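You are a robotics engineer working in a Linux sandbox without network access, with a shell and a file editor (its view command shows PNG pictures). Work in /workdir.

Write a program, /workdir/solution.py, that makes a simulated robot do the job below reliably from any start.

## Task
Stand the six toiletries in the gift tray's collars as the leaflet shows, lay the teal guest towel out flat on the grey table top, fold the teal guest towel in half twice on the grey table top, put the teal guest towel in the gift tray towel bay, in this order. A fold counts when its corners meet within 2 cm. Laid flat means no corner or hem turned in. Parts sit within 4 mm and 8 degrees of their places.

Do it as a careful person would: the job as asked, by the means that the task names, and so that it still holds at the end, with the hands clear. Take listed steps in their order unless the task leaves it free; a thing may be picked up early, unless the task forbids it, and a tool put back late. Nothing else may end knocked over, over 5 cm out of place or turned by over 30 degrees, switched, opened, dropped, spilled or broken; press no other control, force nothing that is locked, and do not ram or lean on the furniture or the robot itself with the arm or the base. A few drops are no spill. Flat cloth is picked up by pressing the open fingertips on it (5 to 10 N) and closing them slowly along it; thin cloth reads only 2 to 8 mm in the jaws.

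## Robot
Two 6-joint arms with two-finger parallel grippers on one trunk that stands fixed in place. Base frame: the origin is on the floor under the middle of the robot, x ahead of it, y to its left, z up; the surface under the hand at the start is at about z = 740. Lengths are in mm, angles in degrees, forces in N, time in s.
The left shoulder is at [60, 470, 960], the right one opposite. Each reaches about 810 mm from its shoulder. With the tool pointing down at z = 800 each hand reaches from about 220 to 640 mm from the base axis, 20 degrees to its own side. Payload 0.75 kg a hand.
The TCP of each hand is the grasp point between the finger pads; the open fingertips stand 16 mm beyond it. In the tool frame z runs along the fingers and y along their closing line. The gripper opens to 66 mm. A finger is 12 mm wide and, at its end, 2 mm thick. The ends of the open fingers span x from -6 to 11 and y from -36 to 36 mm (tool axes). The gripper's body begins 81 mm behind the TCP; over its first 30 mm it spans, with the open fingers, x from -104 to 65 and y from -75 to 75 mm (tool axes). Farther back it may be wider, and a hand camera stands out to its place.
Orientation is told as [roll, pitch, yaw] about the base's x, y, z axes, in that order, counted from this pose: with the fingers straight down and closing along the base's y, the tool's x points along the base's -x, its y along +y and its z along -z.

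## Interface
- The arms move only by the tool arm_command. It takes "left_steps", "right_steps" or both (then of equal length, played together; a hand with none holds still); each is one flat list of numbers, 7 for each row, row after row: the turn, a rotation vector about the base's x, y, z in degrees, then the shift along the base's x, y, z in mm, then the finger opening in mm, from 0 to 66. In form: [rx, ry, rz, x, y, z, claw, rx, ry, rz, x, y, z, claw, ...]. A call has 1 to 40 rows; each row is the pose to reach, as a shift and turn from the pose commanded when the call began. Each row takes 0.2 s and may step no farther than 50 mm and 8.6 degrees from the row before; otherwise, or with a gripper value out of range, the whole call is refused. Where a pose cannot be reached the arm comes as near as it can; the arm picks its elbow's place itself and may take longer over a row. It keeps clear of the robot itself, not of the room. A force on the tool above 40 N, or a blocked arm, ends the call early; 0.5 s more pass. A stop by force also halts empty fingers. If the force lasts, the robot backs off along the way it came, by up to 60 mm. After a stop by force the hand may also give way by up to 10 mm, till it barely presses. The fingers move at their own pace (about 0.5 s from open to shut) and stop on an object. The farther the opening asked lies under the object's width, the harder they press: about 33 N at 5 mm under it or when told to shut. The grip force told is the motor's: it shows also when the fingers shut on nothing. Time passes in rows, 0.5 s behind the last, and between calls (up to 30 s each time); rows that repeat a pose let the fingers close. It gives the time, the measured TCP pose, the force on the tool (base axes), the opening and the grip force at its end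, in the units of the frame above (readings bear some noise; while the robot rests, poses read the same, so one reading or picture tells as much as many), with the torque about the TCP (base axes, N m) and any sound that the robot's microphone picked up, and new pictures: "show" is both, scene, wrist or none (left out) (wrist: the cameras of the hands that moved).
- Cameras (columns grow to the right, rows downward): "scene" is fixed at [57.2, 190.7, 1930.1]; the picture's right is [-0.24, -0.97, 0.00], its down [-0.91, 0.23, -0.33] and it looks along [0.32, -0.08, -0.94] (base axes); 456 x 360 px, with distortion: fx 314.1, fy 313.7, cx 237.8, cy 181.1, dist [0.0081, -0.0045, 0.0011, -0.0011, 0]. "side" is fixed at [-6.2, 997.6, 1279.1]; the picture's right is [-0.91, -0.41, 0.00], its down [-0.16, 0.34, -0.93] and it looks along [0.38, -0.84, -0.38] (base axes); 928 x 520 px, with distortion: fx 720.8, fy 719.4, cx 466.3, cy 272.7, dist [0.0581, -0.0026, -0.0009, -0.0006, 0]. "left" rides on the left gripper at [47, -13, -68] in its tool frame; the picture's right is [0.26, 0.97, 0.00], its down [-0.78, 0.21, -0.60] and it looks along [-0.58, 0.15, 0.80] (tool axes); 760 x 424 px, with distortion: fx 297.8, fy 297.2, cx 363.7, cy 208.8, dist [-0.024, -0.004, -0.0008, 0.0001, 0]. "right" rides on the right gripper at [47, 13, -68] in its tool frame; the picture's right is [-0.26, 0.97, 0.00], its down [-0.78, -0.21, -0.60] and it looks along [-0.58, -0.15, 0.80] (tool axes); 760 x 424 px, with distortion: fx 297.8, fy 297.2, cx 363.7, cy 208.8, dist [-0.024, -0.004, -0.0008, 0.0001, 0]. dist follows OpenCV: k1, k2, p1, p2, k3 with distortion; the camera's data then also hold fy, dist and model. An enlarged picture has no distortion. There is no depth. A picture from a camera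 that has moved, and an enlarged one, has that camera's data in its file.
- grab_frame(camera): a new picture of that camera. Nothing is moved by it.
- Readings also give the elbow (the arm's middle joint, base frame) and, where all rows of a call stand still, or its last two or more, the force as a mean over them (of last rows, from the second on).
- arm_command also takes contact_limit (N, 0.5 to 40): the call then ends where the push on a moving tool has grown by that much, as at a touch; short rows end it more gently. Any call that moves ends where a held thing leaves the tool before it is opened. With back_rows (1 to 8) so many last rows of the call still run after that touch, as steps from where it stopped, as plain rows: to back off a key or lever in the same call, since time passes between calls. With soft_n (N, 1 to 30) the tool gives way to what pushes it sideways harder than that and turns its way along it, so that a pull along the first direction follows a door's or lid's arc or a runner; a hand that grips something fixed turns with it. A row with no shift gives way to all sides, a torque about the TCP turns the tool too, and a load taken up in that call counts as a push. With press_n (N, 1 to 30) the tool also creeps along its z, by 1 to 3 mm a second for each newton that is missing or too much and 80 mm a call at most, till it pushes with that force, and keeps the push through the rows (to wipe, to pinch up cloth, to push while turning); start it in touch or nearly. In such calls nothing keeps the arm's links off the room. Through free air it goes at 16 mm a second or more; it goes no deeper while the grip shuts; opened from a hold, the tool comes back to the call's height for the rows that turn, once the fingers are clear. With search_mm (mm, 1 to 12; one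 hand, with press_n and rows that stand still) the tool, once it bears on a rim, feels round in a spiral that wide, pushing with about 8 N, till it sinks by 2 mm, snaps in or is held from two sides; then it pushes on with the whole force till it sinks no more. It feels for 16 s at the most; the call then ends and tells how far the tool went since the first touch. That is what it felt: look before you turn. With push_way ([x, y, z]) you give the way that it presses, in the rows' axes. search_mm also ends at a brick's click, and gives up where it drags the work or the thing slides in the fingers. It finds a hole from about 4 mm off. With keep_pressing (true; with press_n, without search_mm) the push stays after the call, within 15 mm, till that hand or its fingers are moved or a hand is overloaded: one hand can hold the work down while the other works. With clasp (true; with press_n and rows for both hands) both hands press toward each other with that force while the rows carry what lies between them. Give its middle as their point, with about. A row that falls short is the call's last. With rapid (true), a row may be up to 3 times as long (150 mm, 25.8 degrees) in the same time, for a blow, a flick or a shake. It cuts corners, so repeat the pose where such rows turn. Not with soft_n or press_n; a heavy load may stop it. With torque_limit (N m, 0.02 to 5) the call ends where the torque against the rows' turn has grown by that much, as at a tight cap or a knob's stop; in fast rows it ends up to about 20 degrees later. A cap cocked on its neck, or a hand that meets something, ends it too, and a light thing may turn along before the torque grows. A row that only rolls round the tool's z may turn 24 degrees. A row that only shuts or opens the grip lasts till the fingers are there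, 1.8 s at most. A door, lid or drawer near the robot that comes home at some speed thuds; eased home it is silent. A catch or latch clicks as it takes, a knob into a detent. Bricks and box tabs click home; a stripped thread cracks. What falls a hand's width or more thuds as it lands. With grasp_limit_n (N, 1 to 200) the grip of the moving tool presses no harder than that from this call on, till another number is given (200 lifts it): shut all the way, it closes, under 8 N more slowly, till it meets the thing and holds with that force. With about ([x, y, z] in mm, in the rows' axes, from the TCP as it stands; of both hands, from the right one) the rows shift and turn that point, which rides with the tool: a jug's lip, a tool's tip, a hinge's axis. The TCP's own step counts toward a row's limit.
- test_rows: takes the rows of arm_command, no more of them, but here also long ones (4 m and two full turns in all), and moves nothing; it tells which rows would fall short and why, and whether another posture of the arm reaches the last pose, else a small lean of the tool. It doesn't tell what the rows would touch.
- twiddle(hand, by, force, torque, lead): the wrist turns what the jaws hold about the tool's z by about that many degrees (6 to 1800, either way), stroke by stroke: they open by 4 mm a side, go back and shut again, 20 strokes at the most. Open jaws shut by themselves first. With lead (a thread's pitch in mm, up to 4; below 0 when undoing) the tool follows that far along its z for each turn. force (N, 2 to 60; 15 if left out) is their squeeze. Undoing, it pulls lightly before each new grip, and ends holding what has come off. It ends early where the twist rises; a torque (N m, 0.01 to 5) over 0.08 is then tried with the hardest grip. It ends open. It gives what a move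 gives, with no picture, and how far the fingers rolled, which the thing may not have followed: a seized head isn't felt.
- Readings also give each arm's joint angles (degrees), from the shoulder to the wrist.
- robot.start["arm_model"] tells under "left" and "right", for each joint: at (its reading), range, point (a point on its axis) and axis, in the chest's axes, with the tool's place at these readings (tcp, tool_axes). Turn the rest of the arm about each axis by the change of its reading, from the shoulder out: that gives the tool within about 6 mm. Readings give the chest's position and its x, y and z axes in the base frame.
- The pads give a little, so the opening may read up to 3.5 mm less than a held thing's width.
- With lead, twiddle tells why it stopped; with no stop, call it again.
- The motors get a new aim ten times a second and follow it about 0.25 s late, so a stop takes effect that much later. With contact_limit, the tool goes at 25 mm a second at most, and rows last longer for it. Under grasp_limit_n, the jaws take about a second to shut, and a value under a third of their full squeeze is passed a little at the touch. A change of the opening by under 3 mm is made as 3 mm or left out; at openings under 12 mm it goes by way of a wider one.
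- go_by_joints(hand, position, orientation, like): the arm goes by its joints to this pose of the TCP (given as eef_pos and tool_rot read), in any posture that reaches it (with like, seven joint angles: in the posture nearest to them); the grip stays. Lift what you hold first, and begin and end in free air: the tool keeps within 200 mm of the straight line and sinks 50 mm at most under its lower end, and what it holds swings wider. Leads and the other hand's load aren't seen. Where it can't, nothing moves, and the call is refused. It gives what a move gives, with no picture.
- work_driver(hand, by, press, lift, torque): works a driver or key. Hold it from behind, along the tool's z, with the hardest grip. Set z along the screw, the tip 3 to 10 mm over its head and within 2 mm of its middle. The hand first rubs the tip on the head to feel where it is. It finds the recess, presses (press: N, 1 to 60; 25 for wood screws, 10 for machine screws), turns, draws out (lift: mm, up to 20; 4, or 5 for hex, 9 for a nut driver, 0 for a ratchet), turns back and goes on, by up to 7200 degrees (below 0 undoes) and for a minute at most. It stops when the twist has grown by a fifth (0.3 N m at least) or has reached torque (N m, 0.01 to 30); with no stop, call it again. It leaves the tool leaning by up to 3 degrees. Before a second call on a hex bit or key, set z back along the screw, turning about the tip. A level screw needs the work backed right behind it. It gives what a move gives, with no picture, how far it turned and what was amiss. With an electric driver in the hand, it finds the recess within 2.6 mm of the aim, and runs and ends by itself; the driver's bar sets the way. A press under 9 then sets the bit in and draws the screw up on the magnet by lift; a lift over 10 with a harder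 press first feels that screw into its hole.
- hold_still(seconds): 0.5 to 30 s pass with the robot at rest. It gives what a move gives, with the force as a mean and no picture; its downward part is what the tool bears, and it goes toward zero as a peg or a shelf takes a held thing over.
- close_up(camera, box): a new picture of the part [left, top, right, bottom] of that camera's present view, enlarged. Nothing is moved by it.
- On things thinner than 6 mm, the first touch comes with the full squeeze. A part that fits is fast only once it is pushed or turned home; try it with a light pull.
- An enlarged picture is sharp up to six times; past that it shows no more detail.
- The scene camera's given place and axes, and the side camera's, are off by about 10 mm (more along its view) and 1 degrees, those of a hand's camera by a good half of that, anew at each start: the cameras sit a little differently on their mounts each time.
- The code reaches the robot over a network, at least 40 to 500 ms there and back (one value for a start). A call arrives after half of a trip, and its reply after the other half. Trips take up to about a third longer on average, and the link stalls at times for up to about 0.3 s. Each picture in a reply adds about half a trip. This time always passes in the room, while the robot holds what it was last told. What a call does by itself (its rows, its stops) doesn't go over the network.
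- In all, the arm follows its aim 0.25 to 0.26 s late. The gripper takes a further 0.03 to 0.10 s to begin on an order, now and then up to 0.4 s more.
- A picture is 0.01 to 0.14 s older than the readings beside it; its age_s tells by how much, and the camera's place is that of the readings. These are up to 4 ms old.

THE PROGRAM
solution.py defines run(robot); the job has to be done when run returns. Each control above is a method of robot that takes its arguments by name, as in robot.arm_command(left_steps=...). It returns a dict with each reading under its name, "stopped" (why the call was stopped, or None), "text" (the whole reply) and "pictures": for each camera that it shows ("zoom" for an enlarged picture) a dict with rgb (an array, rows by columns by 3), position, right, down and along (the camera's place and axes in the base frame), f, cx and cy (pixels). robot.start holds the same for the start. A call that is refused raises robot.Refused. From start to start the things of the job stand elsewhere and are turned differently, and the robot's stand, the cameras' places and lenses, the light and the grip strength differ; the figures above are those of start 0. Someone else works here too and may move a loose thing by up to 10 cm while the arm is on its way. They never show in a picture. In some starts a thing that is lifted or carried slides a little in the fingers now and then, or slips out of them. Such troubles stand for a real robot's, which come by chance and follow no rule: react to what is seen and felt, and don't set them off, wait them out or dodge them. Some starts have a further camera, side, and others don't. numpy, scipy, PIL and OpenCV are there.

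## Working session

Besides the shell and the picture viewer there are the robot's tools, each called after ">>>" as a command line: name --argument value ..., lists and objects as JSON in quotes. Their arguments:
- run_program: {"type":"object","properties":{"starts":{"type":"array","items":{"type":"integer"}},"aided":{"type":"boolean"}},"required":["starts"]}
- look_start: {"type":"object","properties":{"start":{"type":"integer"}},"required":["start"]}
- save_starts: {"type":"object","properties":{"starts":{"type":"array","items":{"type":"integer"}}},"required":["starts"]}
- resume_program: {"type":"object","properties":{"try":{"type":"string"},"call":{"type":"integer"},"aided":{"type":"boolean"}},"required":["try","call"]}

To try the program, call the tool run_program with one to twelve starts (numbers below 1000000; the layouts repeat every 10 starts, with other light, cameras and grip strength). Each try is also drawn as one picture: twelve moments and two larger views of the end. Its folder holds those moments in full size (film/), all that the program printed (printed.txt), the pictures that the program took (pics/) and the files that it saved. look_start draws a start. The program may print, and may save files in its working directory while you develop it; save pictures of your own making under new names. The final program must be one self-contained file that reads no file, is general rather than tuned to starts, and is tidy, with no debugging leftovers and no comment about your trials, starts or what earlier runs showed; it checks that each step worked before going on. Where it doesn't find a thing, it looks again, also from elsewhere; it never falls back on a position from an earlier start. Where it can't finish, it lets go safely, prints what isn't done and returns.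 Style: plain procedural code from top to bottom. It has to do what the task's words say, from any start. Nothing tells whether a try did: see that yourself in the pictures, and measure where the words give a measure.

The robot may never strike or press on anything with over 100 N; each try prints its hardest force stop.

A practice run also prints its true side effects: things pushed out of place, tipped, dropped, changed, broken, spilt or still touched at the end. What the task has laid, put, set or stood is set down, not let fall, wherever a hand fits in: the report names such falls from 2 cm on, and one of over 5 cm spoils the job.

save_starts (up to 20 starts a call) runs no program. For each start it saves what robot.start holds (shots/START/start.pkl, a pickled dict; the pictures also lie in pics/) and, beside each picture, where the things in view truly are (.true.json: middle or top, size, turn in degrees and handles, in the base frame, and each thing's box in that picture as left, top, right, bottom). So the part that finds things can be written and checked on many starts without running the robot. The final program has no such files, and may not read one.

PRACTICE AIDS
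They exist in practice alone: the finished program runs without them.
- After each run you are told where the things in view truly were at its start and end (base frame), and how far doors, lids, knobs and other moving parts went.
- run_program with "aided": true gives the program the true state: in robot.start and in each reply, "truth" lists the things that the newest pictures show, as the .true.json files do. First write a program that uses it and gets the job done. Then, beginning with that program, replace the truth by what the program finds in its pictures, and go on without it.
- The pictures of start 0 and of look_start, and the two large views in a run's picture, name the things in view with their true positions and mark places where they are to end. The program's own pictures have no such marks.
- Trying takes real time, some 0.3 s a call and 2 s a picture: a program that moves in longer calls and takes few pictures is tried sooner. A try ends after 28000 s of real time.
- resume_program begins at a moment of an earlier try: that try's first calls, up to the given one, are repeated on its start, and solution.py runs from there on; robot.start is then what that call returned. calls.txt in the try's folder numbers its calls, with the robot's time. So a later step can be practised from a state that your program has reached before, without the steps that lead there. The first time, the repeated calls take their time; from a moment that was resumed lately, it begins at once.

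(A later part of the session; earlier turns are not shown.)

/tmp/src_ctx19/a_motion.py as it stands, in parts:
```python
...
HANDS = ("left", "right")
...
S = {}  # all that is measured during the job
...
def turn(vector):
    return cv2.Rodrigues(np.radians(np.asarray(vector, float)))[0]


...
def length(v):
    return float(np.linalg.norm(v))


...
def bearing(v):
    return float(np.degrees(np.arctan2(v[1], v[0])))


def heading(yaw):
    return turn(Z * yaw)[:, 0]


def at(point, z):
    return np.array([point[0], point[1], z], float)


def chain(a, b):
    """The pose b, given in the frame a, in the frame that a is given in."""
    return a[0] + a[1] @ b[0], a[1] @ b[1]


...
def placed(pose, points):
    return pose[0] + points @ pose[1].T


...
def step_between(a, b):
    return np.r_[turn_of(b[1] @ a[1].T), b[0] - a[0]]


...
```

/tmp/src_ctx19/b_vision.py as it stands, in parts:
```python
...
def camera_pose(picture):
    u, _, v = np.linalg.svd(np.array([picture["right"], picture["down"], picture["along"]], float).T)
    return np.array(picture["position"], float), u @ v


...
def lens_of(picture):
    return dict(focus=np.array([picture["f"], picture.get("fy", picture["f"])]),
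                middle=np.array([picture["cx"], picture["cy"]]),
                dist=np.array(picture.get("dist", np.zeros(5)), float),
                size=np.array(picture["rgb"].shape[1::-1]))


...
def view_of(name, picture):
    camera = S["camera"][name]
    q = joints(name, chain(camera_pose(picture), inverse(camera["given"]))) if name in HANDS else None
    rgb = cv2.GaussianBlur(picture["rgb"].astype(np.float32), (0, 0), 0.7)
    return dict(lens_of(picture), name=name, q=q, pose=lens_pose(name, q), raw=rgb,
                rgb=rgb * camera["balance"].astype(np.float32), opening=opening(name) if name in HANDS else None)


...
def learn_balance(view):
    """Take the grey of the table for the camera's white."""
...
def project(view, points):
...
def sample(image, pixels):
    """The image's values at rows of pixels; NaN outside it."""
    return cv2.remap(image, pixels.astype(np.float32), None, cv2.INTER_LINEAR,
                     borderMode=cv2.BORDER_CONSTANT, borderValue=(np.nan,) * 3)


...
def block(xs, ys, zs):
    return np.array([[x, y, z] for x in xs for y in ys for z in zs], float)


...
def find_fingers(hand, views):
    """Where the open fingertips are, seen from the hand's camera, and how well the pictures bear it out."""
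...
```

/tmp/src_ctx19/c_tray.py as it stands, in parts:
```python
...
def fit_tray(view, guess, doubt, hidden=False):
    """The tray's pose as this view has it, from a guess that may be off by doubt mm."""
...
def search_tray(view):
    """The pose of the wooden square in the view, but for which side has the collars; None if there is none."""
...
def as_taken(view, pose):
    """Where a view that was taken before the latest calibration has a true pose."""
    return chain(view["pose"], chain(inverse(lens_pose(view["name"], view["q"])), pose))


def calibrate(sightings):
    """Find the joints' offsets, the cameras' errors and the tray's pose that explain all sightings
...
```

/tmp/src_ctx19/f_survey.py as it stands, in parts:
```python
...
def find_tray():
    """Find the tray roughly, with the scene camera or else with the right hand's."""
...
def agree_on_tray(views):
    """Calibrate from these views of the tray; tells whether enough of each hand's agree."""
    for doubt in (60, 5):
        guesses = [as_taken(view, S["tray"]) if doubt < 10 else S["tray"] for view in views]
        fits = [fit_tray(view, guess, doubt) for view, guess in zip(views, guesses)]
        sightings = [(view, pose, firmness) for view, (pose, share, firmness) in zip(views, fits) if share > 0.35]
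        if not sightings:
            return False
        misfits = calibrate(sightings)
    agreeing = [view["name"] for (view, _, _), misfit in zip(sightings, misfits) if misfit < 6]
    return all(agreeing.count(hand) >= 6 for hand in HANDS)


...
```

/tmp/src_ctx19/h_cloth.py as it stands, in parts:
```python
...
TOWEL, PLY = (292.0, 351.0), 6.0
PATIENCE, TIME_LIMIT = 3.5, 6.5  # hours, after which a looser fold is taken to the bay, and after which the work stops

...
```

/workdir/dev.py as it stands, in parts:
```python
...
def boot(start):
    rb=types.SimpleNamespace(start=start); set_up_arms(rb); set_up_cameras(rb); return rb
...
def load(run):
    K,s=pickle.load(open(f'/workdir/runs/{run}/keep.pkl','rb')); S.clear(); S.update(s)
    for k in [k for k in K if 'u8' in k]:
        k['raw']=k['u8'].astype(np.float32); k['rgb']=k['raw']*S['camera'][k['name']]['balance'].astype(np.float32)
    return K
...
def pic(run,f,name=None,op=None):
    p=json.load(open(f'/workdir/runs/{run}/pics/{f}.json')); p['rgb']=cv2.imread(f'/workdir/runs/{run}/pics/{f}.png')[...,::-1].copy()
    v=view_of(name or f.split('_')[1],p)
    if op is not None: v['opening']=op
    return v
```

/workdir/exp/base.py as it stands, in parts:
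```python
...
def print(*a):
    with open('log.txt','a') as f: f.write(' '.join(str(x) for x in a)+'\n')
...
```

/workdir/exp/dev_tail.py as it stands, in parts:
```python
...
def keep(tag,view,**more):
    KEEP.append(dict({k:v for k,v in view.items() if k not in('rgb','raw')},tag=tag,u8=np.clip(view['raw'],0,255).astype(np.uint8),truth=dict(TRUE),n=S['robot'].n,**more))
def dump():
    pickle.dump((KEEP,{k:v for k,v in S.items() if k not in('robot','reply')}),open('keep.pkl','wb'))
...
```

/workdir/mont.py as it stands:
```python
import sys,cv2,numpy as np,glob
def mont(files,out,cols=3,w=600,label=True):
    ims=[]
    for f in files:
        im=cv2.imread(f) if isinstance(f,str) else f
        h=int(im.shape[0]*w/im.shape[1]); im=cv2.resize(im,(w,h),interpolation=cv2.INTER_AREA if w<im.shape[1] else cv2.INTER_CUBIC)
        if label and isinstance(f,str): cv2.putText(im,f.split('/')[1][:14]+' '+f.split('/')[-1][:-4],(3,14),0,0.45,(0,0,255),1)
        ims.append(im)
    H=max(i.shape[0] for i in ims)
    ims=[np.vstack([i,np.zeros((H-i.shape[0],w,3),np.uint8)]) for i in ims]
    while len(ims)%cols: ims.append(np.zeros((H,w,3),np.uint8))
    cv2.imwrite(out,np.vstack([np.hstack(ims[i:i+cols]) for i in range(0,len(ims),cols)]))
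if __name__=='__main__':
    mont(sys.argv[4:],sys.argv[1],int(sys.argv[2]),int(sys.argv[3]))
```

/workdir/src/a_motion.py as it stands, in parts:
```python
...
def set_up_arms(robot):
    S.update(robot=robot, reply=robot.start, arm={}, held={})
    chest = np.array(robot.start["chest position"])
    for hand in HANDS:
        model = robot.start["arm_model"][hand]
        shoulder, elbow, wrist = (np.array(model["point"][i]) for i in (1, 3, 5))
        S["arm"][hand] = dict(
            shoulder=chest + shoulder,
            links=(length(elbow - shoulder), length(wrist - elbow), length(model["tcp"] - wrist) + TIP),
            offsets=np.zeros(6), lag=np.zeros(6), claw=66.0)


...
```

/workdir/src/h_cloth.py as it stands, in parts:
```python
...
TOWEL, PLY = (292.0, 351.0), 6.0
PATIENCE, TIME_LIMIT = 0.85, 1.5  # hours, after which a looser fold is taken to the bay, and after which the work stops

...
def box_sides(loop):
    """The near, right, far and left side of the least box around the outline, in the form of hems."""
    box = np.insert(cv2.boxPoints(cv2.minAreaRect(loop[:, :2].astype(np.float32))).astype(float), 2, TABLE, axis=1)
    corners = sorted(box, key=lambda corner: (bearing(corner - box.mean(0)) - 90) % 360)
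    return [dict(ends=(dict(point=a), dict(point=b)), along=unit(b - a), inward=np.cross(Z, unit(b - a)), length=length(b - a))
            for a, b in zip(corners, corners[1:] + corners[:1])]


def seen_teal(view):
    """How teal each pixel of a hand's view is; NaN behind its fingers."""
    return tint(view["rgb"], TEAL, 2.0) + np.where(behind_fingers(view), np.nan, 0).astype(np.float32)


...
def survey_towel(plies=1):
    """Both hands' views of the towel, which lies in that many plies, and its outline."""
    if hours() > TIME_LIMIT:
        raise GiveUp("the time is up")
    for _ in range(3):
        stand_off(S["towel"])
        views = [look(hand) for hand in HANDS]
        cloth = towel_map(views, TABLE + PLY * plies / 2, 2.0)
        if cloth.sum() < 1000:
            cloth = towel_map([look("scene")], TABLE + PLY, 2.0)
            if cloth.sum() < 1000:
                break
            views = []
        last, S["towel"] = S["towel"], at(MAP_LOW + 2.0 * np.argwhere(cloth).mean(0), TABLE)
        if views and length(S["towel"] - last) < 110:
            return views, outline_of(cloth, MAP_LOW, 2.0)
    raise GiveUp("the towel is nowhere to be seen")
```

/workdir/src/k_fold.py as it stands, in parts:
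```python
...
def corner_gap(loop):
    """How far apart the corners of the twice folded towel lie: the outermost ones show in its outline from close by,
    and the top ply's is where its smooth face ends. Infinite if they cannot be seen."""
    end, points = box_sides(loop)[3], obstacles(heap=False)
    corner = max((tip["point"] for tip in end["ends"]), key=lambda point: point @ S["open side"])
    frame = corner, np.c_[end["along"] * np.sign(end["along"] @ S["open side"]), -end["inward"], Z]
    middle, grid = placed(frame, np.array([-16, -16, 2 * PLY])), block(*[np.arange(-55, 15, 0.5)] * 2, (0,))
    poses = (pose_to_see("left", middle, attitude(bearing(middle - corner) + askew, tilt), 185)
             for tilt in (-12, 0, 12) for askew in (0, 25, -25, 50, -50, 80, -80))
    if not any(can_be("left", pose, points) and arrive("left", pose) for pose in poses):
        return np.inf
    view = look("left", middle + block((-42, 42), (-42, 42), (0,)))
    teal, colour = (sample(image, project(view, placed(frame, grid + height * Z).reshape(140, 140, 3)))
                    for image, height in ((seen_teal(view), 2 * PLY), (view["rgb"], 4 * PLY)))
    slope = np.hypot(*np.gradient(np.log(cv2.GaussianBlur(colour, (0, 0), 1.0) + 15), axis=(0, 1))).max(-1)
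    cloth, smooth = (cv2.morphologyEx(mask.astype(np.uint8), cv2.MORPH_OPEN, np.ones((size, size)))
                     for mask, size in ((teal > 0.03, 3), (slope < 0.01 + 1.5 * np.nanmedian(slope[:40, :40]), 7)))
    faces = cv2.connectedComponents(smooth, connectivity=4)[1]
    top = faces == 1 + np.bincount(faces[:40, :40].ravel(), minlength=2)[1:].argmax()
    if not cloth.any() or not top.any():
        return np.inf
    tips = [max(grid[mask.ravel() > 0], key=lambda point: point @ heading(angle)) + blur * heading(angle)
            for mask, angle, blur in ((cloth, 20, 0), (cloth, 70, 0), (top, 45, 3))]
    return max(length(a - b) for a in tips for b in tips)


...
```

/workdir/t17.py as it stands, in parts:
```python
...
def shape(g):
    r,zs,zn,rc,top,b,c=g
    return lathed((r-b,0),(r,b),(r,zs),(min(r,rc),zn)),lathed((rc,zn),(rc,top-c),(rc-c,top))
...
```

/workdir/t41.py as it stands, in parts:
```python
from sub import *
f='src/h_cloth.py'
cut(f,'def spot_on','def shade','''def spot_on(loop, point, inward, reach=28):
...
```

```bash
cd /workdir; cat > t91.py <<'E'
exec(open('dev.py').read())
run='080_start105'
start=pickle.load(open('shots/105/start.pkl','rb')); S.clear(); boot(start)
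learn_balance(view_of("scene", start["pictures"]["scene"]))
S['tray']=search_tray(pic(run,'001_scene')); print(S['tray'][0],bearing(S['tray'][1][:,0]))
views=[]
for hand,W,F in (('right',('003_right','014_right'),'004_right 007_right 009_right 012_right 015_right 018_right 020_right 023_right'),('left',('027_left','039_left'),'029_zoom 031_zoom 034_zoom 036_zoom 040_zoom 042_zoom 045_zoom 047_zoom')):
    whole=[]
    for n,f in enumerate(F.split()):
        if n in (0,4): whole.append(pic(run,W[n//4],hand)); learn_balance(whole[-1]); print(hand,'balance',S['camera'][hand]['balance'])
        if hand=='right' and n==0:
            sides=[chain(S["tray"], (np.zeros(3), turn(Z * yaw))) for yaw in (0, 90, 180, 270)]
            R=[fit_tray(whole[0], side, 60) for side in sides]; print('sides',[(round(r[1],2),r[0][0].round().tolist()) for r in R])
            S['tray']=sides[int(np.argmax([r[1] for r in R]))]; print(S['tray'][0],bearing(S['tray'][1][:,0]))
        if hand=='left' and n==0: views.append(pic(run,'028_zoom','scene'))
        views.append(pic(run,f,hand))
    S["camera"][hand]["fingers"] = find_fingers(hand, whole)[0]
pickle.dump((views,{k:v for k,v in S.items() if k!='robot'}),open('/tmp/v105.pkl','wb'))
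for doubt in (60,5):
    guesses = [as_taken(view, S["tray"]) if doubt < 10 else S["tray"] for view in views]
    fits = [fit_tray(view, guess, doubt) for view, guess in zip(views, guesses)]
    for v,f in zip(views,fits): print(v['name'],f[0][0].round(),round(bearing(f[0][1][:,0]),1),round(f[1],2))
    sightings = [(view, pose, firmness) for view, (pose, share, firmness) in zip(views, fits) if share > 0.35]
    print(calibrate(sightings),S['tray'][0])
E
time python3 t91.py
```

```text
[ 375. -310.  740.] 0.0
right balance [0.94 0.99 1.08]
sides [(np.float64(0.79), [343.0, -320.0, 734.0]), (np.float64(0.34), [342.0, -320.0, 734.0]), (np.float64(0.42), [342.0, -320.0, 734.0]), (np.float64(0.36), [342.0, -320.0, 734.0])]
[ 375. -310.  740.] 0.0
right balance [0.94 0.99 1.08]
left balance [0.98 0.97 1.05]
left balance [0.98 0.97 1.05]
right [ 343. -320.  734.] -2.2 0.85
right [ 372. -305.  745.] -1.4 0.69
right [ 350. -322.  744.] -1.6 0.91
right [ 349. -298.  750.] -0.6 0.73
right [ 351. -293.  739.] -1.2 0.95
right [ 335. -318.  743.] -1.7 0.8
right [ 349. -284.  750.] -0.5 0.87
right [ 334. -323.  731.] -2.7 0.75
scene [ 372. -305.  740.] 0.1 0.58
left [ 355. -313.  748.] -0.2 0.9
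left [ 356. -309.  731.] 0.2 0.84
left [ 343. -312.  738.] -1.3 0.85
left [ 360. -310.  736.] 0.6 0.8
left [ 348. -315.  739.] -0.6 0.9
left [ 363. -303.  731.] 0.2 0.85
left [ 363. -314.  744.] 0.3 0.83
left [ 373. -316.  761.] 0.8 0.77
[2.41 4.01 1.97 4.23 1.37 1.52 2.85 1.38 0.63 3.35 8.84 2.79 4.22 5.64 6.16 3.43 9.3 ] [ 367.39 -305.02  740.  ]
right [ 343. -320.  734.] -2.2 0.85
right [ 372. -305.  745.] -1.4 0.69
right [ 350. -322.  744.] -1.6 0.91
right [ 349. -298.  750.] -0.6 0.72
right [ 351. -293.  739.] -1.2 0.95
right [ 335. -318.  743.] -1.8 0.8
right [ 349. -284.  750.] -0.5 0.9
right [ 334. -323.  731.] -2.7 0.74
scene [ 372. -305.  740.] 0.1 0.58
left [ 355. -313.  748.] -0.2 0.9
left [ 356. -309.  731.] 0.2 0.84
left [ 343. -312.  738.] -1.3 0.85
left [ 360. -310.  736.] 0.6 0.8
left [ 348. -315.  739.] -0.6 0.9
left [ 363. -303.  731.] 0.2 0.85
left [ 363. -314.  744.] 0.3 0.83
left [ 373. -316.  761.] 0.8 0.77
[2.45 3.95 1.75 4.15 1.42 1.54 2.68 1.44 0.62 3.38 8.79 2.74 4.2  5.58 6.1  3.44 9.3 ] [ 367.38 -305.01  740.  ]
real	0m6.456s
user	0m5.836s
sys	0m0.481s
```

```bash
cd /workdir; cat > t92.py <<'E'
exec(open('dev.py').read())
views,s=pickle.load(open('/tmp/v105.pkl','rb')); S.clear(); S.update(s)
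fits = [fit_tray(view, S['tray'], 60) for view in views]
sightings = [(view, pose, firmness) for view, (pose, share, firmness) in zip(views, fits) if share > 0.35]
m=calibrate(sightings)
for (v,p,_),k in zip(sightings,m): print(v['name'],round(k,1),step_between(p,as_taken(v,S['tray'])))
for h in HANDS: print(h,S['arm'][h]['offsets'],S['camera'][h]['error'])
E
python3 t92.py; grep -h "^left \[\|^right \[" runs/079_start5[0-5]/log.txt | cut -c1-120; grep -n "agree_on_tray" src/*.py
```

```text
right 2.4 [-0.39 -0.06 -0.01 -0.18  0.9   0.44]
right 4.0 [-0.61  0.01 -0.05 -1.2   0.46  0.3 ]
right 2.0 [-0.36 -0.19 -0.04 -0.96  0.78 -0.41]
right 4.2 [-0.67  0.06 -0.24  0.61  1.73 -0.59]
right 1.4 [ 0.06 -0.23 -0.05  0.74 -0.11  0.11]
right 1.5 [-0.23  0.2  -0.09  0.6  -0.12  0.48]
right 2.8 [ 0.47 -0.42 -0.06 -0.26 -0.07 -0.47]
right 1.4 [-0.21  0.07  0.02  0.33  0.01  0.26]
scene 0.6 [ 0.63  0.1   0.02 -0.56  0.31  0.84]
left 3.4 [-0.28 -0.32  0.04 -2.48 -2.71  0.01]
left 8.8 [-0.36  0.34  0.12  7.08  2.77  0.16]
left 2.8 [-0.33  0.12  0.01  0.11  0.56 -2.26]
left 4.2 [-0.4  -0.07 -0.04  3.39 -0.42 -0.47]
left 5.6 [ 0.01 -0.01  0.09 -0.37 -0.76 -4.54]
left 6.2 [ 0.13 -0.17  0.43  4.94 -1.34  0.67]
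left 3.4 [-0.12 -0.32  0.01  0.27 -2.81 -1.84]
left 9.3 [-0.18 -0.61  0.04 -3.4  -7.6  -0.41]
left [-0.53  1.22 -0.87  1.58 -0.73 -1.23] [-0.27  0.2  -0.1 ]
right [ 1.92  0.41 -0.45 -2.68 -1.75  0.18] [-0.63 -0.23 -0.11]
left [-1.6  0.4 -0.6  3.6  1.1  2.6] [ 0.2 -0.5  0.1]
right [ 0.3  0.2 -0.1 -1.1  2.1  1.7] [-0.1  0.7  0. ]
left [ 0.6  0.2 -0.  -0.8  2.6 -0.8] [-0.1  0.2 -0.1]
right [ 0.1 -0.1  0.2  0.   1.1  2.3] [-0.5 -0.   0.1]
left [ 0.1 -0.  -0.3  0.8  0.8 -1.6] [-0.5  0.3 -0.1]
right [-0.2  0.1 -0.3  1.7 -1.4 -0.5] [-0.3  0.2 -0.1]
left [ 0.9 -0.5  0.2 -4.1 -2.5 -2.2] [-0.3 -0.5 -0.1]
right [-2.3 -0.6  0.4  3.7 -1.3 -1.2] [-0.3 -0.7 -0. ]
left [-0.3 -0.2  0.1  1.5 -0.6 -0.7] [ 0.2  0.2 -0. ]
right [ 1.2  0.5 -0.6 -2.6 -1.7 -0.1] [ 0.4 -0.1 -0.1]
src/f_survey.py:43:def agree_on_tray(views):
src/f_survey.py:76:        if agree_on_tray(views):
```

```bash
cd /workdir; cp solution.py /tmp/solution_080.py; python3 - <<'E'
def sub(path, a, b):
    s=open(path).read(); assert s.count(a)==1,(path,a,s.count(a)); open(path,'w').write(s.replace(a,b))
f='src/f_survey.py'
sub(f,'''def agree_on_tray(views):
    """Calibrate from these views of the tray; tells whether enough of each hand's agree."""''','''def agree_on_tray(views, limit):
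    """Calibrate from these views of the tray; tells whether enough of each hand's agree within the limit."""''')
sub(f,'if misfit < 6]','if misfit < limit]')
sub(f,'''    for _ in range(3):
        find_tray()''','''    for limit in (6, 9, 13):
        find_tray()''')
sub(f,'agree_on_tray(views):\n            return','agree_on_tray(views, limit):\n            return')
sub('src/h_cloth.py','PATIENCE, TIME_LIMIT = 0.85, 1.5','PATIENCE, TIME_LIMIT = 3.5, 6.5')
E
python3 mk.py; python3 chk.py; diff /tmp/solution_080.py solution.py; cat > t93.py <<'E'
exec(open('dev.py').read())
for limit in (6,9,13):
    views,s=pickle.load(open('/tmp/v105.pkl','rb')); S.clear(); S.update(s); print(limit,agree_on_tray(views,limit))
E
python3 t93.py; for s in 100 101 102 103 104 106 107 108 109; do echo $s $(ls runs/080_start$s/pics | grep png | sort -n | tail -12 | tr '\n' ' '); done; tail -n 32 runs/080_start109/calls.txt | tr '\n' ';'
```

```text
2594 lines
dups []
unused []
unused local arrive {None}
unused local stand_clear {None}
long []
1069,1070c1069,1070
< def agree_on_tray(views):
<     """Calibrate from these views of the tray; tells whether enough of each hand's agree."""
---
> def agree_on_tray(views, limit):
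>     """Calibrate from these views of the tray; tells whether enough of each hand's agree within the limit."""
1078c1078
<     agreeing = [view["name"] for (view, _, _), misfit in zip(sightings, misfits) if misfit < 6]
---
>     agreeing = [view["name"] for (view, _, _), misfit in zip(sightings, misfits) if misfit < limit]
1084c1084
<     for _ in range(3):
---
>     for limit in (6, 9, 13):
1102c1102
<         if agree_on_tray(views):
---
>         if agree_on_tray(views, limit):
1637c1637
< PATIENCE, TIME_LIMIT = 0.85, 1.5  # hours, after which a looser fold is taken to the bay, and after which the work stops
---
> PATIENCE, TIME_LIMIT = 3.5, 6.5  # hours, after which a looser fold is taken to the bay, and after which the work stops
6 False
9 True
13 True
100 682_right.png 683_zoom.png 685_right.png 686_zoom.png 688_right.png 689_zoom.png 691_right.png 692_zoom.png 694_right.png 695_zoom.png 697_right.png 698_zoom.png
101 746_right.png 747_zoom.png 749_right.png 750_zoom.png 752_right.png 753_zoom.png 755_right.png 756_zoom.png 758_right.png 759_zoom.png 761_right.png 762_zoom.png
102 1226_right.png 1227_zoom.png 1229_right.png 1230_zoom.png 1232_right.png 1233_zoom.png 1235_right.png 1236_zoom.png 1238_right.png 1239_zoom.png 1241_right.png 1242_zoom.png
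103 756_right.png 757_zoom.png 759_right.png 760_zoom.png 762_right.png 763_zoom.png 765_right.png 766_zoom.png 768_right.png 769_zoom.png 771_right.png 772_zoom.png
104 1180_right.png 1181_zoom.png 1183_right.png 1184_zoom.png 1186_right.png 1187_zoom.png 1189_right.png 1190_zoom.png 1192_right.png 1193_zoom.png 1195_right.png 1196_zoom.png
106 585_right.png 586_zoom.png 588_right.png 589_zoom.png 591_right.png 592_zoom.png 594_right.png 595_zoom.png 598_right.png 599_zoom.png 601_right.png 602_zoom.png
107 1340_left.png 1341_right.png 1344_left.png 1345_right.png 1349_left.png 1350_right.png 1378_left.png 1379_right.png 1382_left.png 1383_right.png 1388_left.png 1389_right.png
108 991_right.png 992_zoom.png 994_right.png 995_zoom.png 997_right.png 998_zoom.png 1000_right.png 1001_zoom.png 1003_right.png 1004_zoom.png 1006_right.png 1007_zoom.png
109 568_right.png 569_zoom.png 571_right.png 572_zoom.png 574_right.png 575_zoom.png 577_right.png 578_zoom.png 580_right.png 581_zoom.png 583_right.png 584_zoom.png
501 822.3 s arm_command;502 822.4 s grab_frame;503 824.8 s arm_command;504 827.5 s arm_command;505 828.4 s arm_command;506 837.0 s arm_command;507 839.8 s arm_command;508 841.2 s arm_command;509 843.3 s arm_command;510 845.7 s arm_command;511 845.8 s grab_frame;512 846.3 s grab_frame;513 849.0 s arm_command;514 849.1 s grab_frame;515 849.2 s close_up;516 850.2 s arm_command;517 850.3 s grab_frame;518 850.5 s close_up;519 851.5 s arm_command;520 851.6 s grab_frame;521 851.7 s close_up;522 852.8 s arm_command;523 852.8 s grab_frame;524 853.0 s close_up;525 854.0 s arm_command;526 854.1 s grab_frame;527 854.2 s close_up;528 855.2 s arm_command;529 855.3 s grab_frame;530 855.5 s close_up;531 857.1 s arm_command;532 859.1 s arm_command;
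```

```bash
cd /workdir; python3 - <<'E'
import cv2,numpy as np
T=[]
for s in (100,101,102,103,104,106,107,108,109):
    im=cv2.imread(f'runs/080_start{s}/film.png')[600:1000,:640]; im=im[130:330,200:520].copy(); im=cv2.resize(im,None,fx=1.5,fy=1.5); cv2.putText(im,str(s),(5,25),0,0.8,(0,0,255),2); T.append(im)
cv2.imwrite('/tmp/ends.png',np.vstack([np.hstack(T[i:i+3]) for i in (0,3,6)]))
E
```

```text
(no output)
```

View /tmp/ends.png

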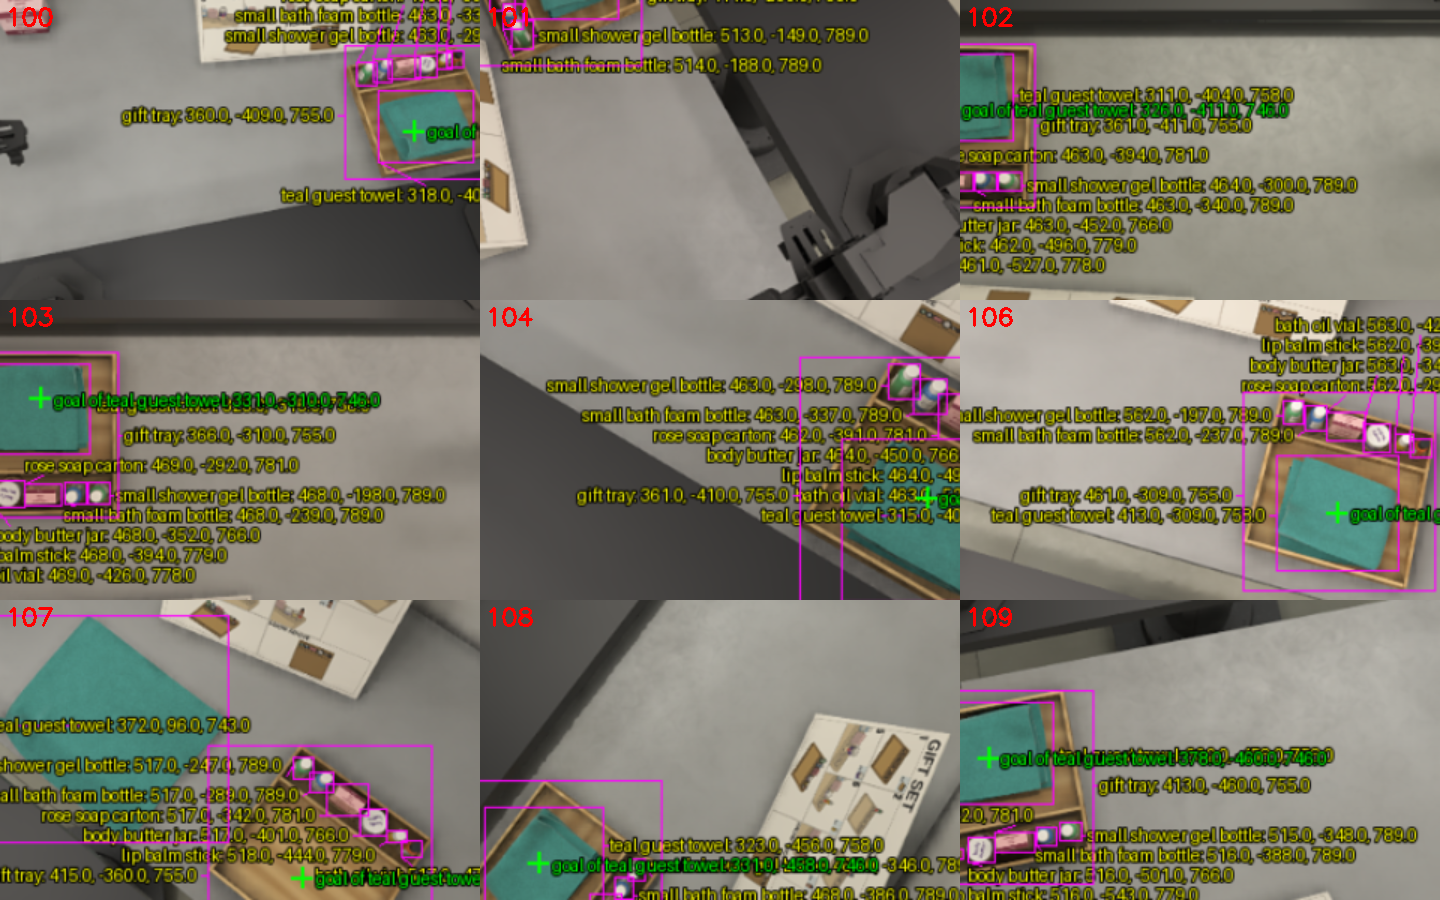

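```bash
cd /workdir; cat > t94.py <<'E'
import cv2,numpy as np,json,glob
from scipy import ndimage
T=[]
for s in (100,101,102,103,104,106,108,109):
    fs=sorted(glob.glob(f'runs/080_start{s}/pics/*_zoom.json'),key=lambda f:int(f.split('/')[-1].split('_')[0]))
    f=[f for f in fs if json.load(open(f))['position'][1]>-60 and json.load(open(f))['position'][2]<1000][-1]
    p=json.load(open(f)); im=cv2.imread(f[:-5]+'.png'); R=np.c_[p['right'],p['down'],p['along']]; c=np.array(p['position'])
    ray=R@np.array([(im.shape[1]/2-p['cx'])/p['f'],(im.shape[0]/2-p['cy'])/p['f'],1]); m=c+ray*(755-c[2])/ray[2]
    g=np.arange(-45,45,0.25); P=np.stack(np.broadcast_arrays(m[0]-g[:,None],m[1]-g[None,:],755.),-1); L=(P-c)@R
    u=(L[...,:2]/L[...,2:]*p['f']+[p['cx'],p['cy']]).astype(np.float32); o=cv2.remap(im,u[...,0],u[...,1],cv2.INTER_CUBIC)
    o=np.clip(o*1.4,0,255).astype(np.uint8)
    for k in range(0,360,40): o[k,:8]=o[:8,k]=(0,0,255); o[k,::40]=(0,0,255)
    cv2.putText(o,'%d %s'%(s,f.split('/')[-1][:-10]),(12,28),0,0.7,(0,0,255),2); T.append(o); print(s,f,m.round())
cv2.imwrite('/tmp/corners.png',np.vstack([np.hstack(T[i:i+4]) for i in (0,4)]))
E
python3 t94.py
```

```text
100 runs/080_start100/pics/660_zoom.json [388. 242. 755.]
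101 runs/080_start101/pics/724_zoom.json [451. 209. 755.]
102 runs/080_start102/pics/1205_zoom.json [398. 248. 755.]
103 runs/080_start103/pics/733_zoom.json [426. 240. 755.]
104 runs/080_start104/pics/1159_zoom.json [281. 268. 755.]
106 runs/080_start106/pics/563_zoom.json [476. 237. 755.]
108 runs/080_start108/pics/969_zoom.json [417. 244. 755.]
109 runs/080_start109/pics/544_zoom.json [427. 248. 755.]
```

View /tmp/corners.png

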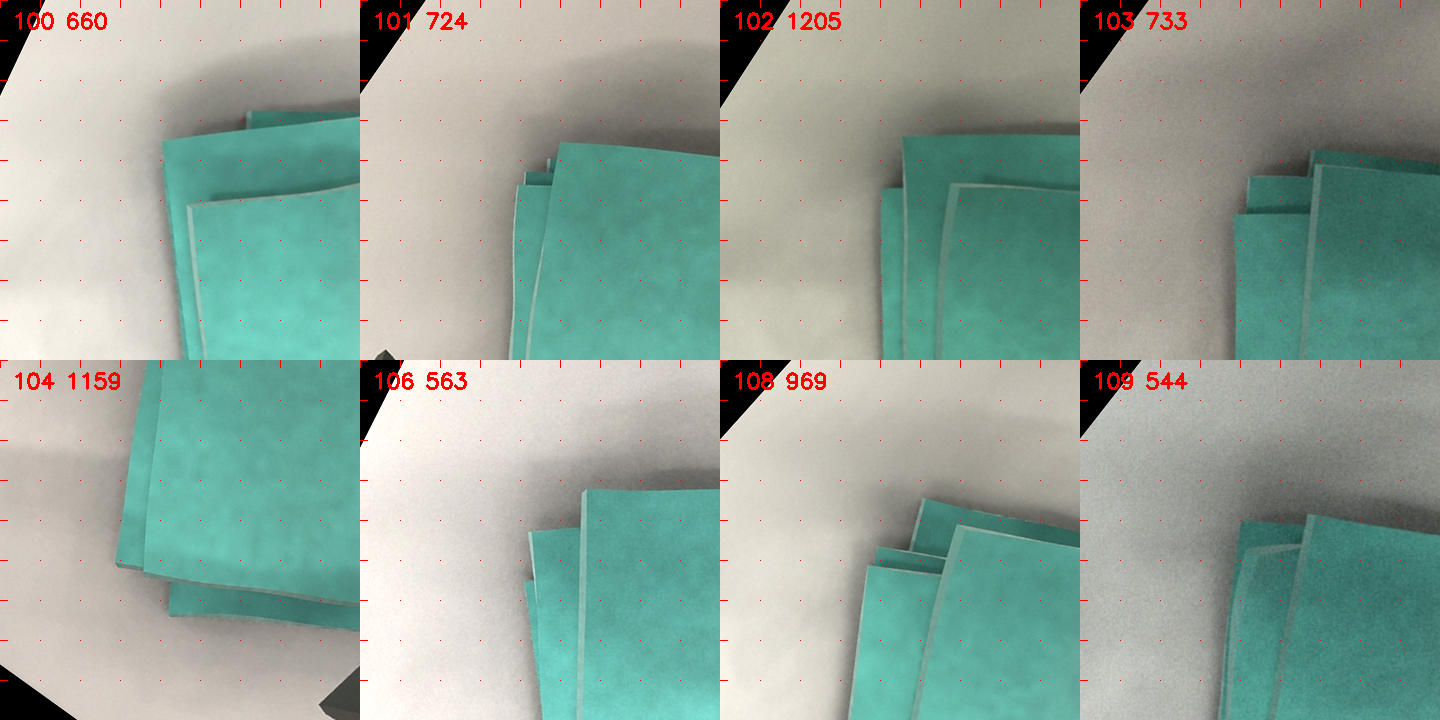

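```bash
cd /workdir; cp src/k_fold.py /tmp/k_fold_080.py; cat > t95.py <<'E'
exec(open('dev.py').read())
def gaps(view,frame):
    grid=block(*[np.arange(-55, 15, 0.5)] * 2, (0,))
    teal, colour = (sample(image, project(view, placed(frame, grid + height * Z).reshape(140, 140, 3)))
                    for image, height in ((seen_teal(view), 2 * PLY), (view["rgb"], 4 * PLY)))
    slope = np.hypot(*np.gradient(np.log(cv2.GaussianBlur(colour, (0, 0), 1.0) + 15), axis=(0, 1))).max(-1)
    cloth, smooth = (cv2.morphologyEx(mask.astype(np.uint8), cv2.MORPH_OPEN, np.ones((size, size)))
                     for mask, size in ((teal > 0.03, 3), (slope < 0.01 + 1.5 * np.nanmedian(slope[:40, :40]), 7)))
    faces = cv2.connectedComponents(smooth, connectivity=4)[1]
    top = faces == 1 + np.bincount(faces[:40, :40].ravel(), minlength=2)[1:].argmax()
    tips = [max(grid[mask.ravel() > 0], key=lambda point: point @ heading(angle)) + blur * heading(angle)
            for mask, angle, blur in ((cloth, 20, 0), (cloth, 70, 0), (top, 45, 3))]
    out=[max(length(a - b) for a in tips for b in tips)]
    im=cv2.resize(np.clip(np.nan_to_num(sample(view['rgb'],project(view,placed(frame,grid+2*PLY*Z).reshape(140,140,3))))*1.3,0,255).astype(np.uint8)[...,::-1].copy(),None,fx=1.7,fy=1.7)
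    for th in (0.42,0.46,0.5):
        cover=cv2.GaussianBlur(cloth+0*teal,(0,0),3.0)
        steps=grid[((cloth>0)&(cover<th)).ravel()]
        T=tips+list(steps[steps[:,:2].min(1)>-40]); out.append(max(length(a-b) for a in T for b in T))
        if th==0.46:
            for p in T: cv2.circle(im,(int((p[1]+55)*3.4),int((p[0]+55)*3.4)),2,(0,0,255),-1)
    return np.round(out,1),im
I=[]
for run in sorted(glob.glob('runs/079_*/keep.pkl')):
    K=load(run.split('/')[1])
    for k in K:
        if str(k.get('tag','')).startswith('corner'):
            end=box_sides(k['loop2'])[3]; o=k['open']; corner=max((t['point'] for t in end['ends']),key=lambda p:p@o)
            g,im=gaps(k,(corner,np.c_[end["along"]*np.sign(end["along"]@o),-end["inward"],Z])); print(run[5:16],k['tag'],g); cv2.putText(im,k['tag'][7:],(3,16),0,0.5,(255,255,255),1); I.append(im)
base=dict(S)
for s,n,true,side in ((100,660,27,1),(101,724,15,1),(102,1205,17,1),(103,733,25,1),(104,1159,18,-1),(106,563,27,1),(108,969,24,1),(109,544,18,1)):
    run='080_start%d'%s; p=json.load(open(f'runs/{run}/pics/{n}_zoom.json')); raw=cv2.imread(f'runs/{run}/pics/{n}_zoom.png')[...,::-1].copy(); p['rgb']=raw
    S['camera']['left']['balance']=np.ones(3)
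    v=dict(lens_of(p),name='scene',q=None,pose=camera_pose(p),raw=cv2.GaussianBlur(raw.astype(np.float32),(0,0),0.7),opening=None)
    learn_balance(v)
    c,R=v['pose']; ray=R@np.array([(raw.shape[1]/2-p['cx'])/p['f'],(raw.shape[0]/2-p['cy'])/p['f'],1]); m=c+ray*(752-c[2])/ray[2]
    corner=at(m+[14*side,10,0],740)
    g,im=gaps(v,(corner,np.c_[side*X,Y,Z])); print(s,'by eye',true,g); cv2.putText(im,str(s),(3,16),0,0.5,(255,255,255),1); I.append(im)
while len(I)%6: I.append(I[0]*0)
cv2.imwrite('/tmp/c2.png',np.vstack([np.hstack(I[i:i+6]) for i in range(0,len(I),6)]))
E
timeout 100 python3 t95.py
```

```text
079_start50 corner 34/35 [34.3 34.6 34.8 36.1]
079_start51 corner 33/34 [31.1 31.1 33.3 34. ]
079_start51 corner 32/48 [32.4 32.4 32.7 34.7]
079_start54 corner 25/24 [25.4 25.4 25.9 26.3]
079_start55 corner 33/31 [33.2 33.5 34.2 34.9]
079_start56 corner 34/34 [34.  36.7 37.3 37.5]
079_start56 corner 35/36 [35.3 38.1 38.7 39.4]
079_start58 corner 19/31 [19.4 19.4 22.1 22.8]
079_start58 corner 20/31 [19.8 19.8 20.1 44.8]
079_start58 corner 20/31 [19.8 19.8 20.1 23.3]
079_start58 corner 19/31 [19.2 19.4 19.4 25.3]
079_start58 corner 16/21 [16.  16.  22.  22.7]
079_start59 corner 7/27 [6.9 6.9 6.9 6.9]
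079_start60 corner 25/28 [24.7 24.7 24.7 24.7]
079_start66 corner 22/22 [22.  22.4 23.1 35.8]
079_start66 corner 21/26 [21.3 21.3 21.5 27.4]
100 by eye 27 [15.7 28.5 28.8 29.1]
101 by eye 15 [15.6 15.6 15.9 16.6]
102 by eye 17 [15.8 15.8 15.8 30.3]
103 by eye 25 [26.6 26.6 27.3 29. ]
104 by eye 18 [19.1 19.1 19.8 21.6]
106 by eye 27 [18.5 28.2 28.8 30.8]
108 by eye 24 [23.  23.  23.  24.4]
109 by eye 18 [15.  17.1 18.2 18.8]
```

View /tmp/c2.png

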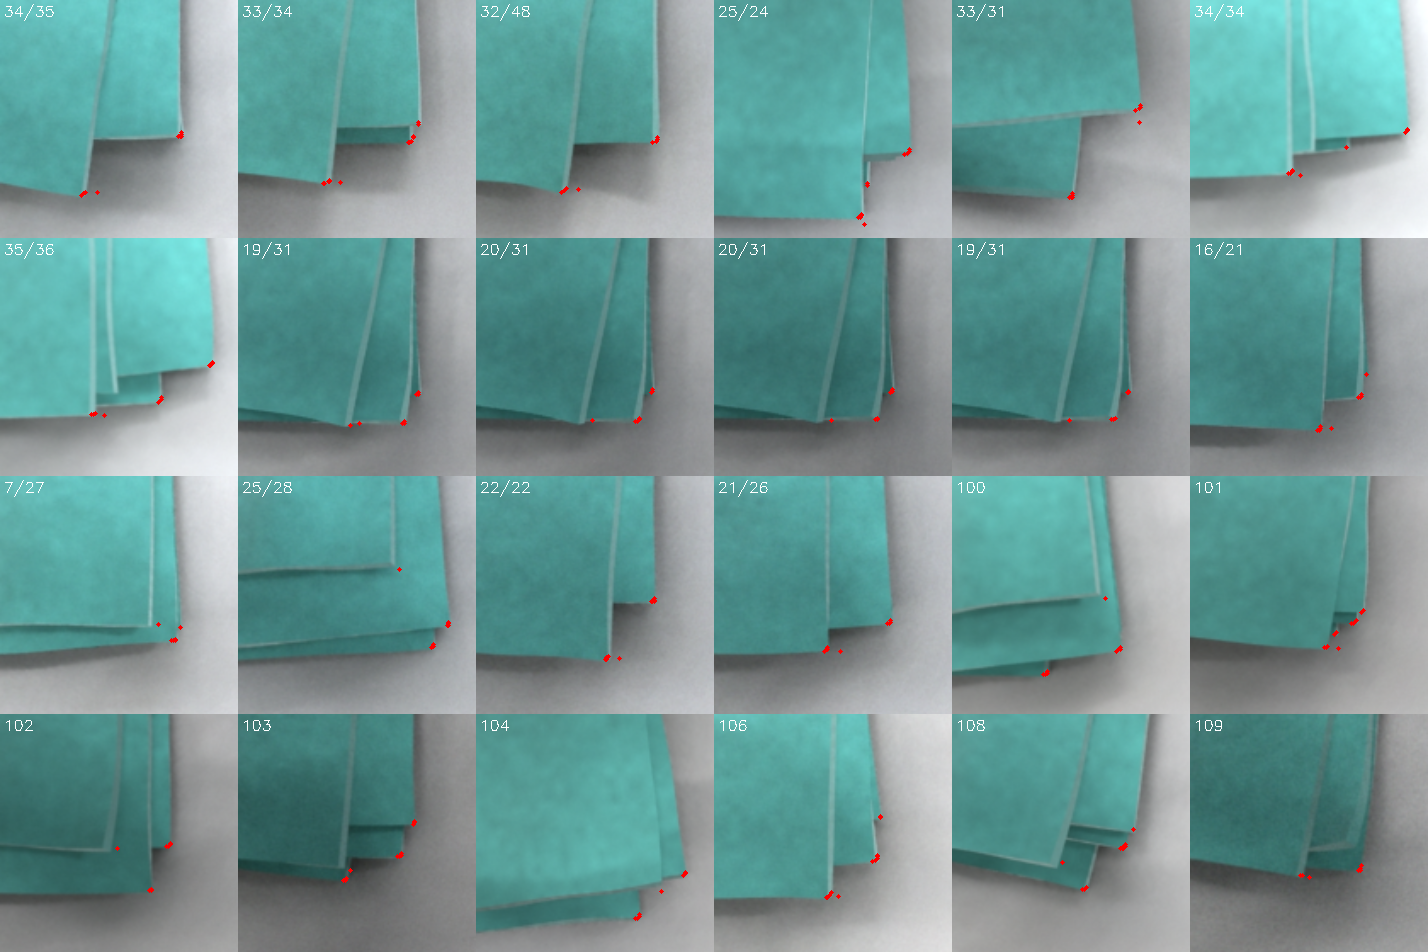

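```bash
cd /workdir; python3 - <<'E'
def sub(path, a, b):
    s=open(path).read(); assert s.count(a)==1,(path,a,s.count(a)); open(path,'w').write(s.replace(a,b))
k='src/k_fold.py'
sub(k,'''    """How far apart the corners of the twice folded towel lie: the outermost ones show in its outline from close by,
    and the top ply's is where its smooth face ends. Infinite if they cannot be seen."""''',
'''    """How far apart the corners of the twice folded towel lie: from close by they show as steps in its outline,
    and the top ply's is where its smooth face ends. Infinite if they cannot be seen."""''')
sub(k,'''            for mask, angle, blur in ((cloth, 20, 0), (cloth, 70, 0), (top, 45, 3))]
''','''            for mask, angle, blur in ((cloth, 20, 0), (cloth, 70, 0), (top, 45, 3))]
    cover = cv2.GaussianBlur(np.where(np.isnan(teal), np.nan, cloth), (0, 0), 3.0)
    tips += list(grid[((cloth > 0) & (cover < 0.46)).ravel() & (grid[:, :2].min(1) > -40)])
''')
E
python3 mk.py; python3 chk.py; cat > t96.py <<'E'
exec(open('dev.py').read())
import warnings; warnings.simplefilter('error',RuntimeWarning)
arrive=lambda *a:True; can_be=lambda *a:True
for run in sorted(glob.glob('runs/079_*/keep.pkl')):
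    for k in load(run.split('/')[1]):
        if str(k.get('tag','')).startswith('corner'):
            look=lambda *a:k; S['open side']=k['open']; print(run[5:16],k['tag'],round(corner_gap(k['loop2']),1))
E
timeout 100 python3 t96.py; diff /tmp/solution_080.py solution.py; python3 -c "
import runpy; g=runpy.run_path('/workdir/solution.py'); print(g['run'],g['PATIENCE'],g['TIME_LIMIT'])"; grep -n "print(\|pickle\|truth\|[^a-z_.]open(" solution.py; grep -n -i "#.*\(start [0-9]\|trial\|earlier run\)" solution.py; head -20 solution.py
```

```text
2596 lines
dups []
unused []
unused local arrive {None}
unused local stand_clear {None}
long []
079_start50 corner 34/35 34.8
079_start51 corner 33/34 33.3
079_start51 corner 32/48 32.7
079_start54 corner 25/24 25.9
079_start55 corner 33/31 34.2
079_start56 corner 34/34 37.3
079_start56 corner 35/36 38.7
079_start58 corner 19/31 22.1
079_start58 corner 20/31 20.1
079_start58 corner 20/31 20.1
079_start58 corner 19/31 19.4
079_start58 corner 16/21 22.0
079_start59 corner 7/27 6.9
079_start60 corner 25/28 24.7
079_start66 corner 22/22 23.1
079_start66 corner 21/26 21.5
1069,1070c1069,1070
< def agree_on_tray(views):
<     """Calibrate from these views of the tray; tells whether enough of each hand's agree."""
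---
> def agree_on_tray(views, limit):
>     """Calibrate from these views of the tray; tells whether enough of each hand's agree within the limit."""
1078c1078
<     agreeing = [view["name"] for (view, _, _), misfit in zip(sightings, misfits) if misfit < 6]
---
>     agreeing = [view["name"] for (view, _, _), misfit in zip(sightings, misfits) if misfit < limit]
1084c1084
<     for _ in range(3):
---
>     for limit in (6, 9, 13):
1102c1102
<         if agree_on_tray(views):
---
>         if agree_on_tray(views, limit):
1637c1637
< PATIENCE, TIME_LIMIT = 0.85, 1.5  # hours, after which a looser fold is taken to the bay, and after which the work stops
---
> PATIENCE, TIME_LIMIT = 3.5, 6.5  # hours, after which a looser fold is taken to the bay, and after which the work stops
2410c2410
<     """How far apart the corners of the twice folded towel lie: the outermost ones show in its outline from close by,
---
>     """How far apart the corners of the twice folded towel lie: from close by they show as steps in its outline,
2431a2432,2433
>     cover = cv2.GaussianBlur(np.where(np.isnan(teal), np.nan, cloth), (0, 0), 3.0)
>     tips += list(grid[((cloth > 0) & (cover < 0.46)).ravel() & (grid[:, :2].min(1) > -40)])
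<function run at 0x7f8a382a2660> 3.5 6.5
2591:        print("Stopped:", trouble)
2596:    print("Not done: " + "; ".join(undone) if undone else "All done.")
"""Pack the gift tray: six toiletries into their collars, then the towel spread, folded and laid in.

Lengths are in mm and angles in degrees, in the base frame. A pose is a pair (point, axes).
A hand's pose is that of the point midway between its fingertips.
"""
import time

import cv2
import numpy as np
from scipy.optimize import least_squares
from scipy.spatial import ConvexHull

HANDS = ("left", "right")
SIDE = {"left": 1, "right": -1}
OTHER = {"left": "right", "right": "left"}
TABLE = 740.0
X, Y, Z = np.eye(3)
S = {}  # all that is measured during the job
```

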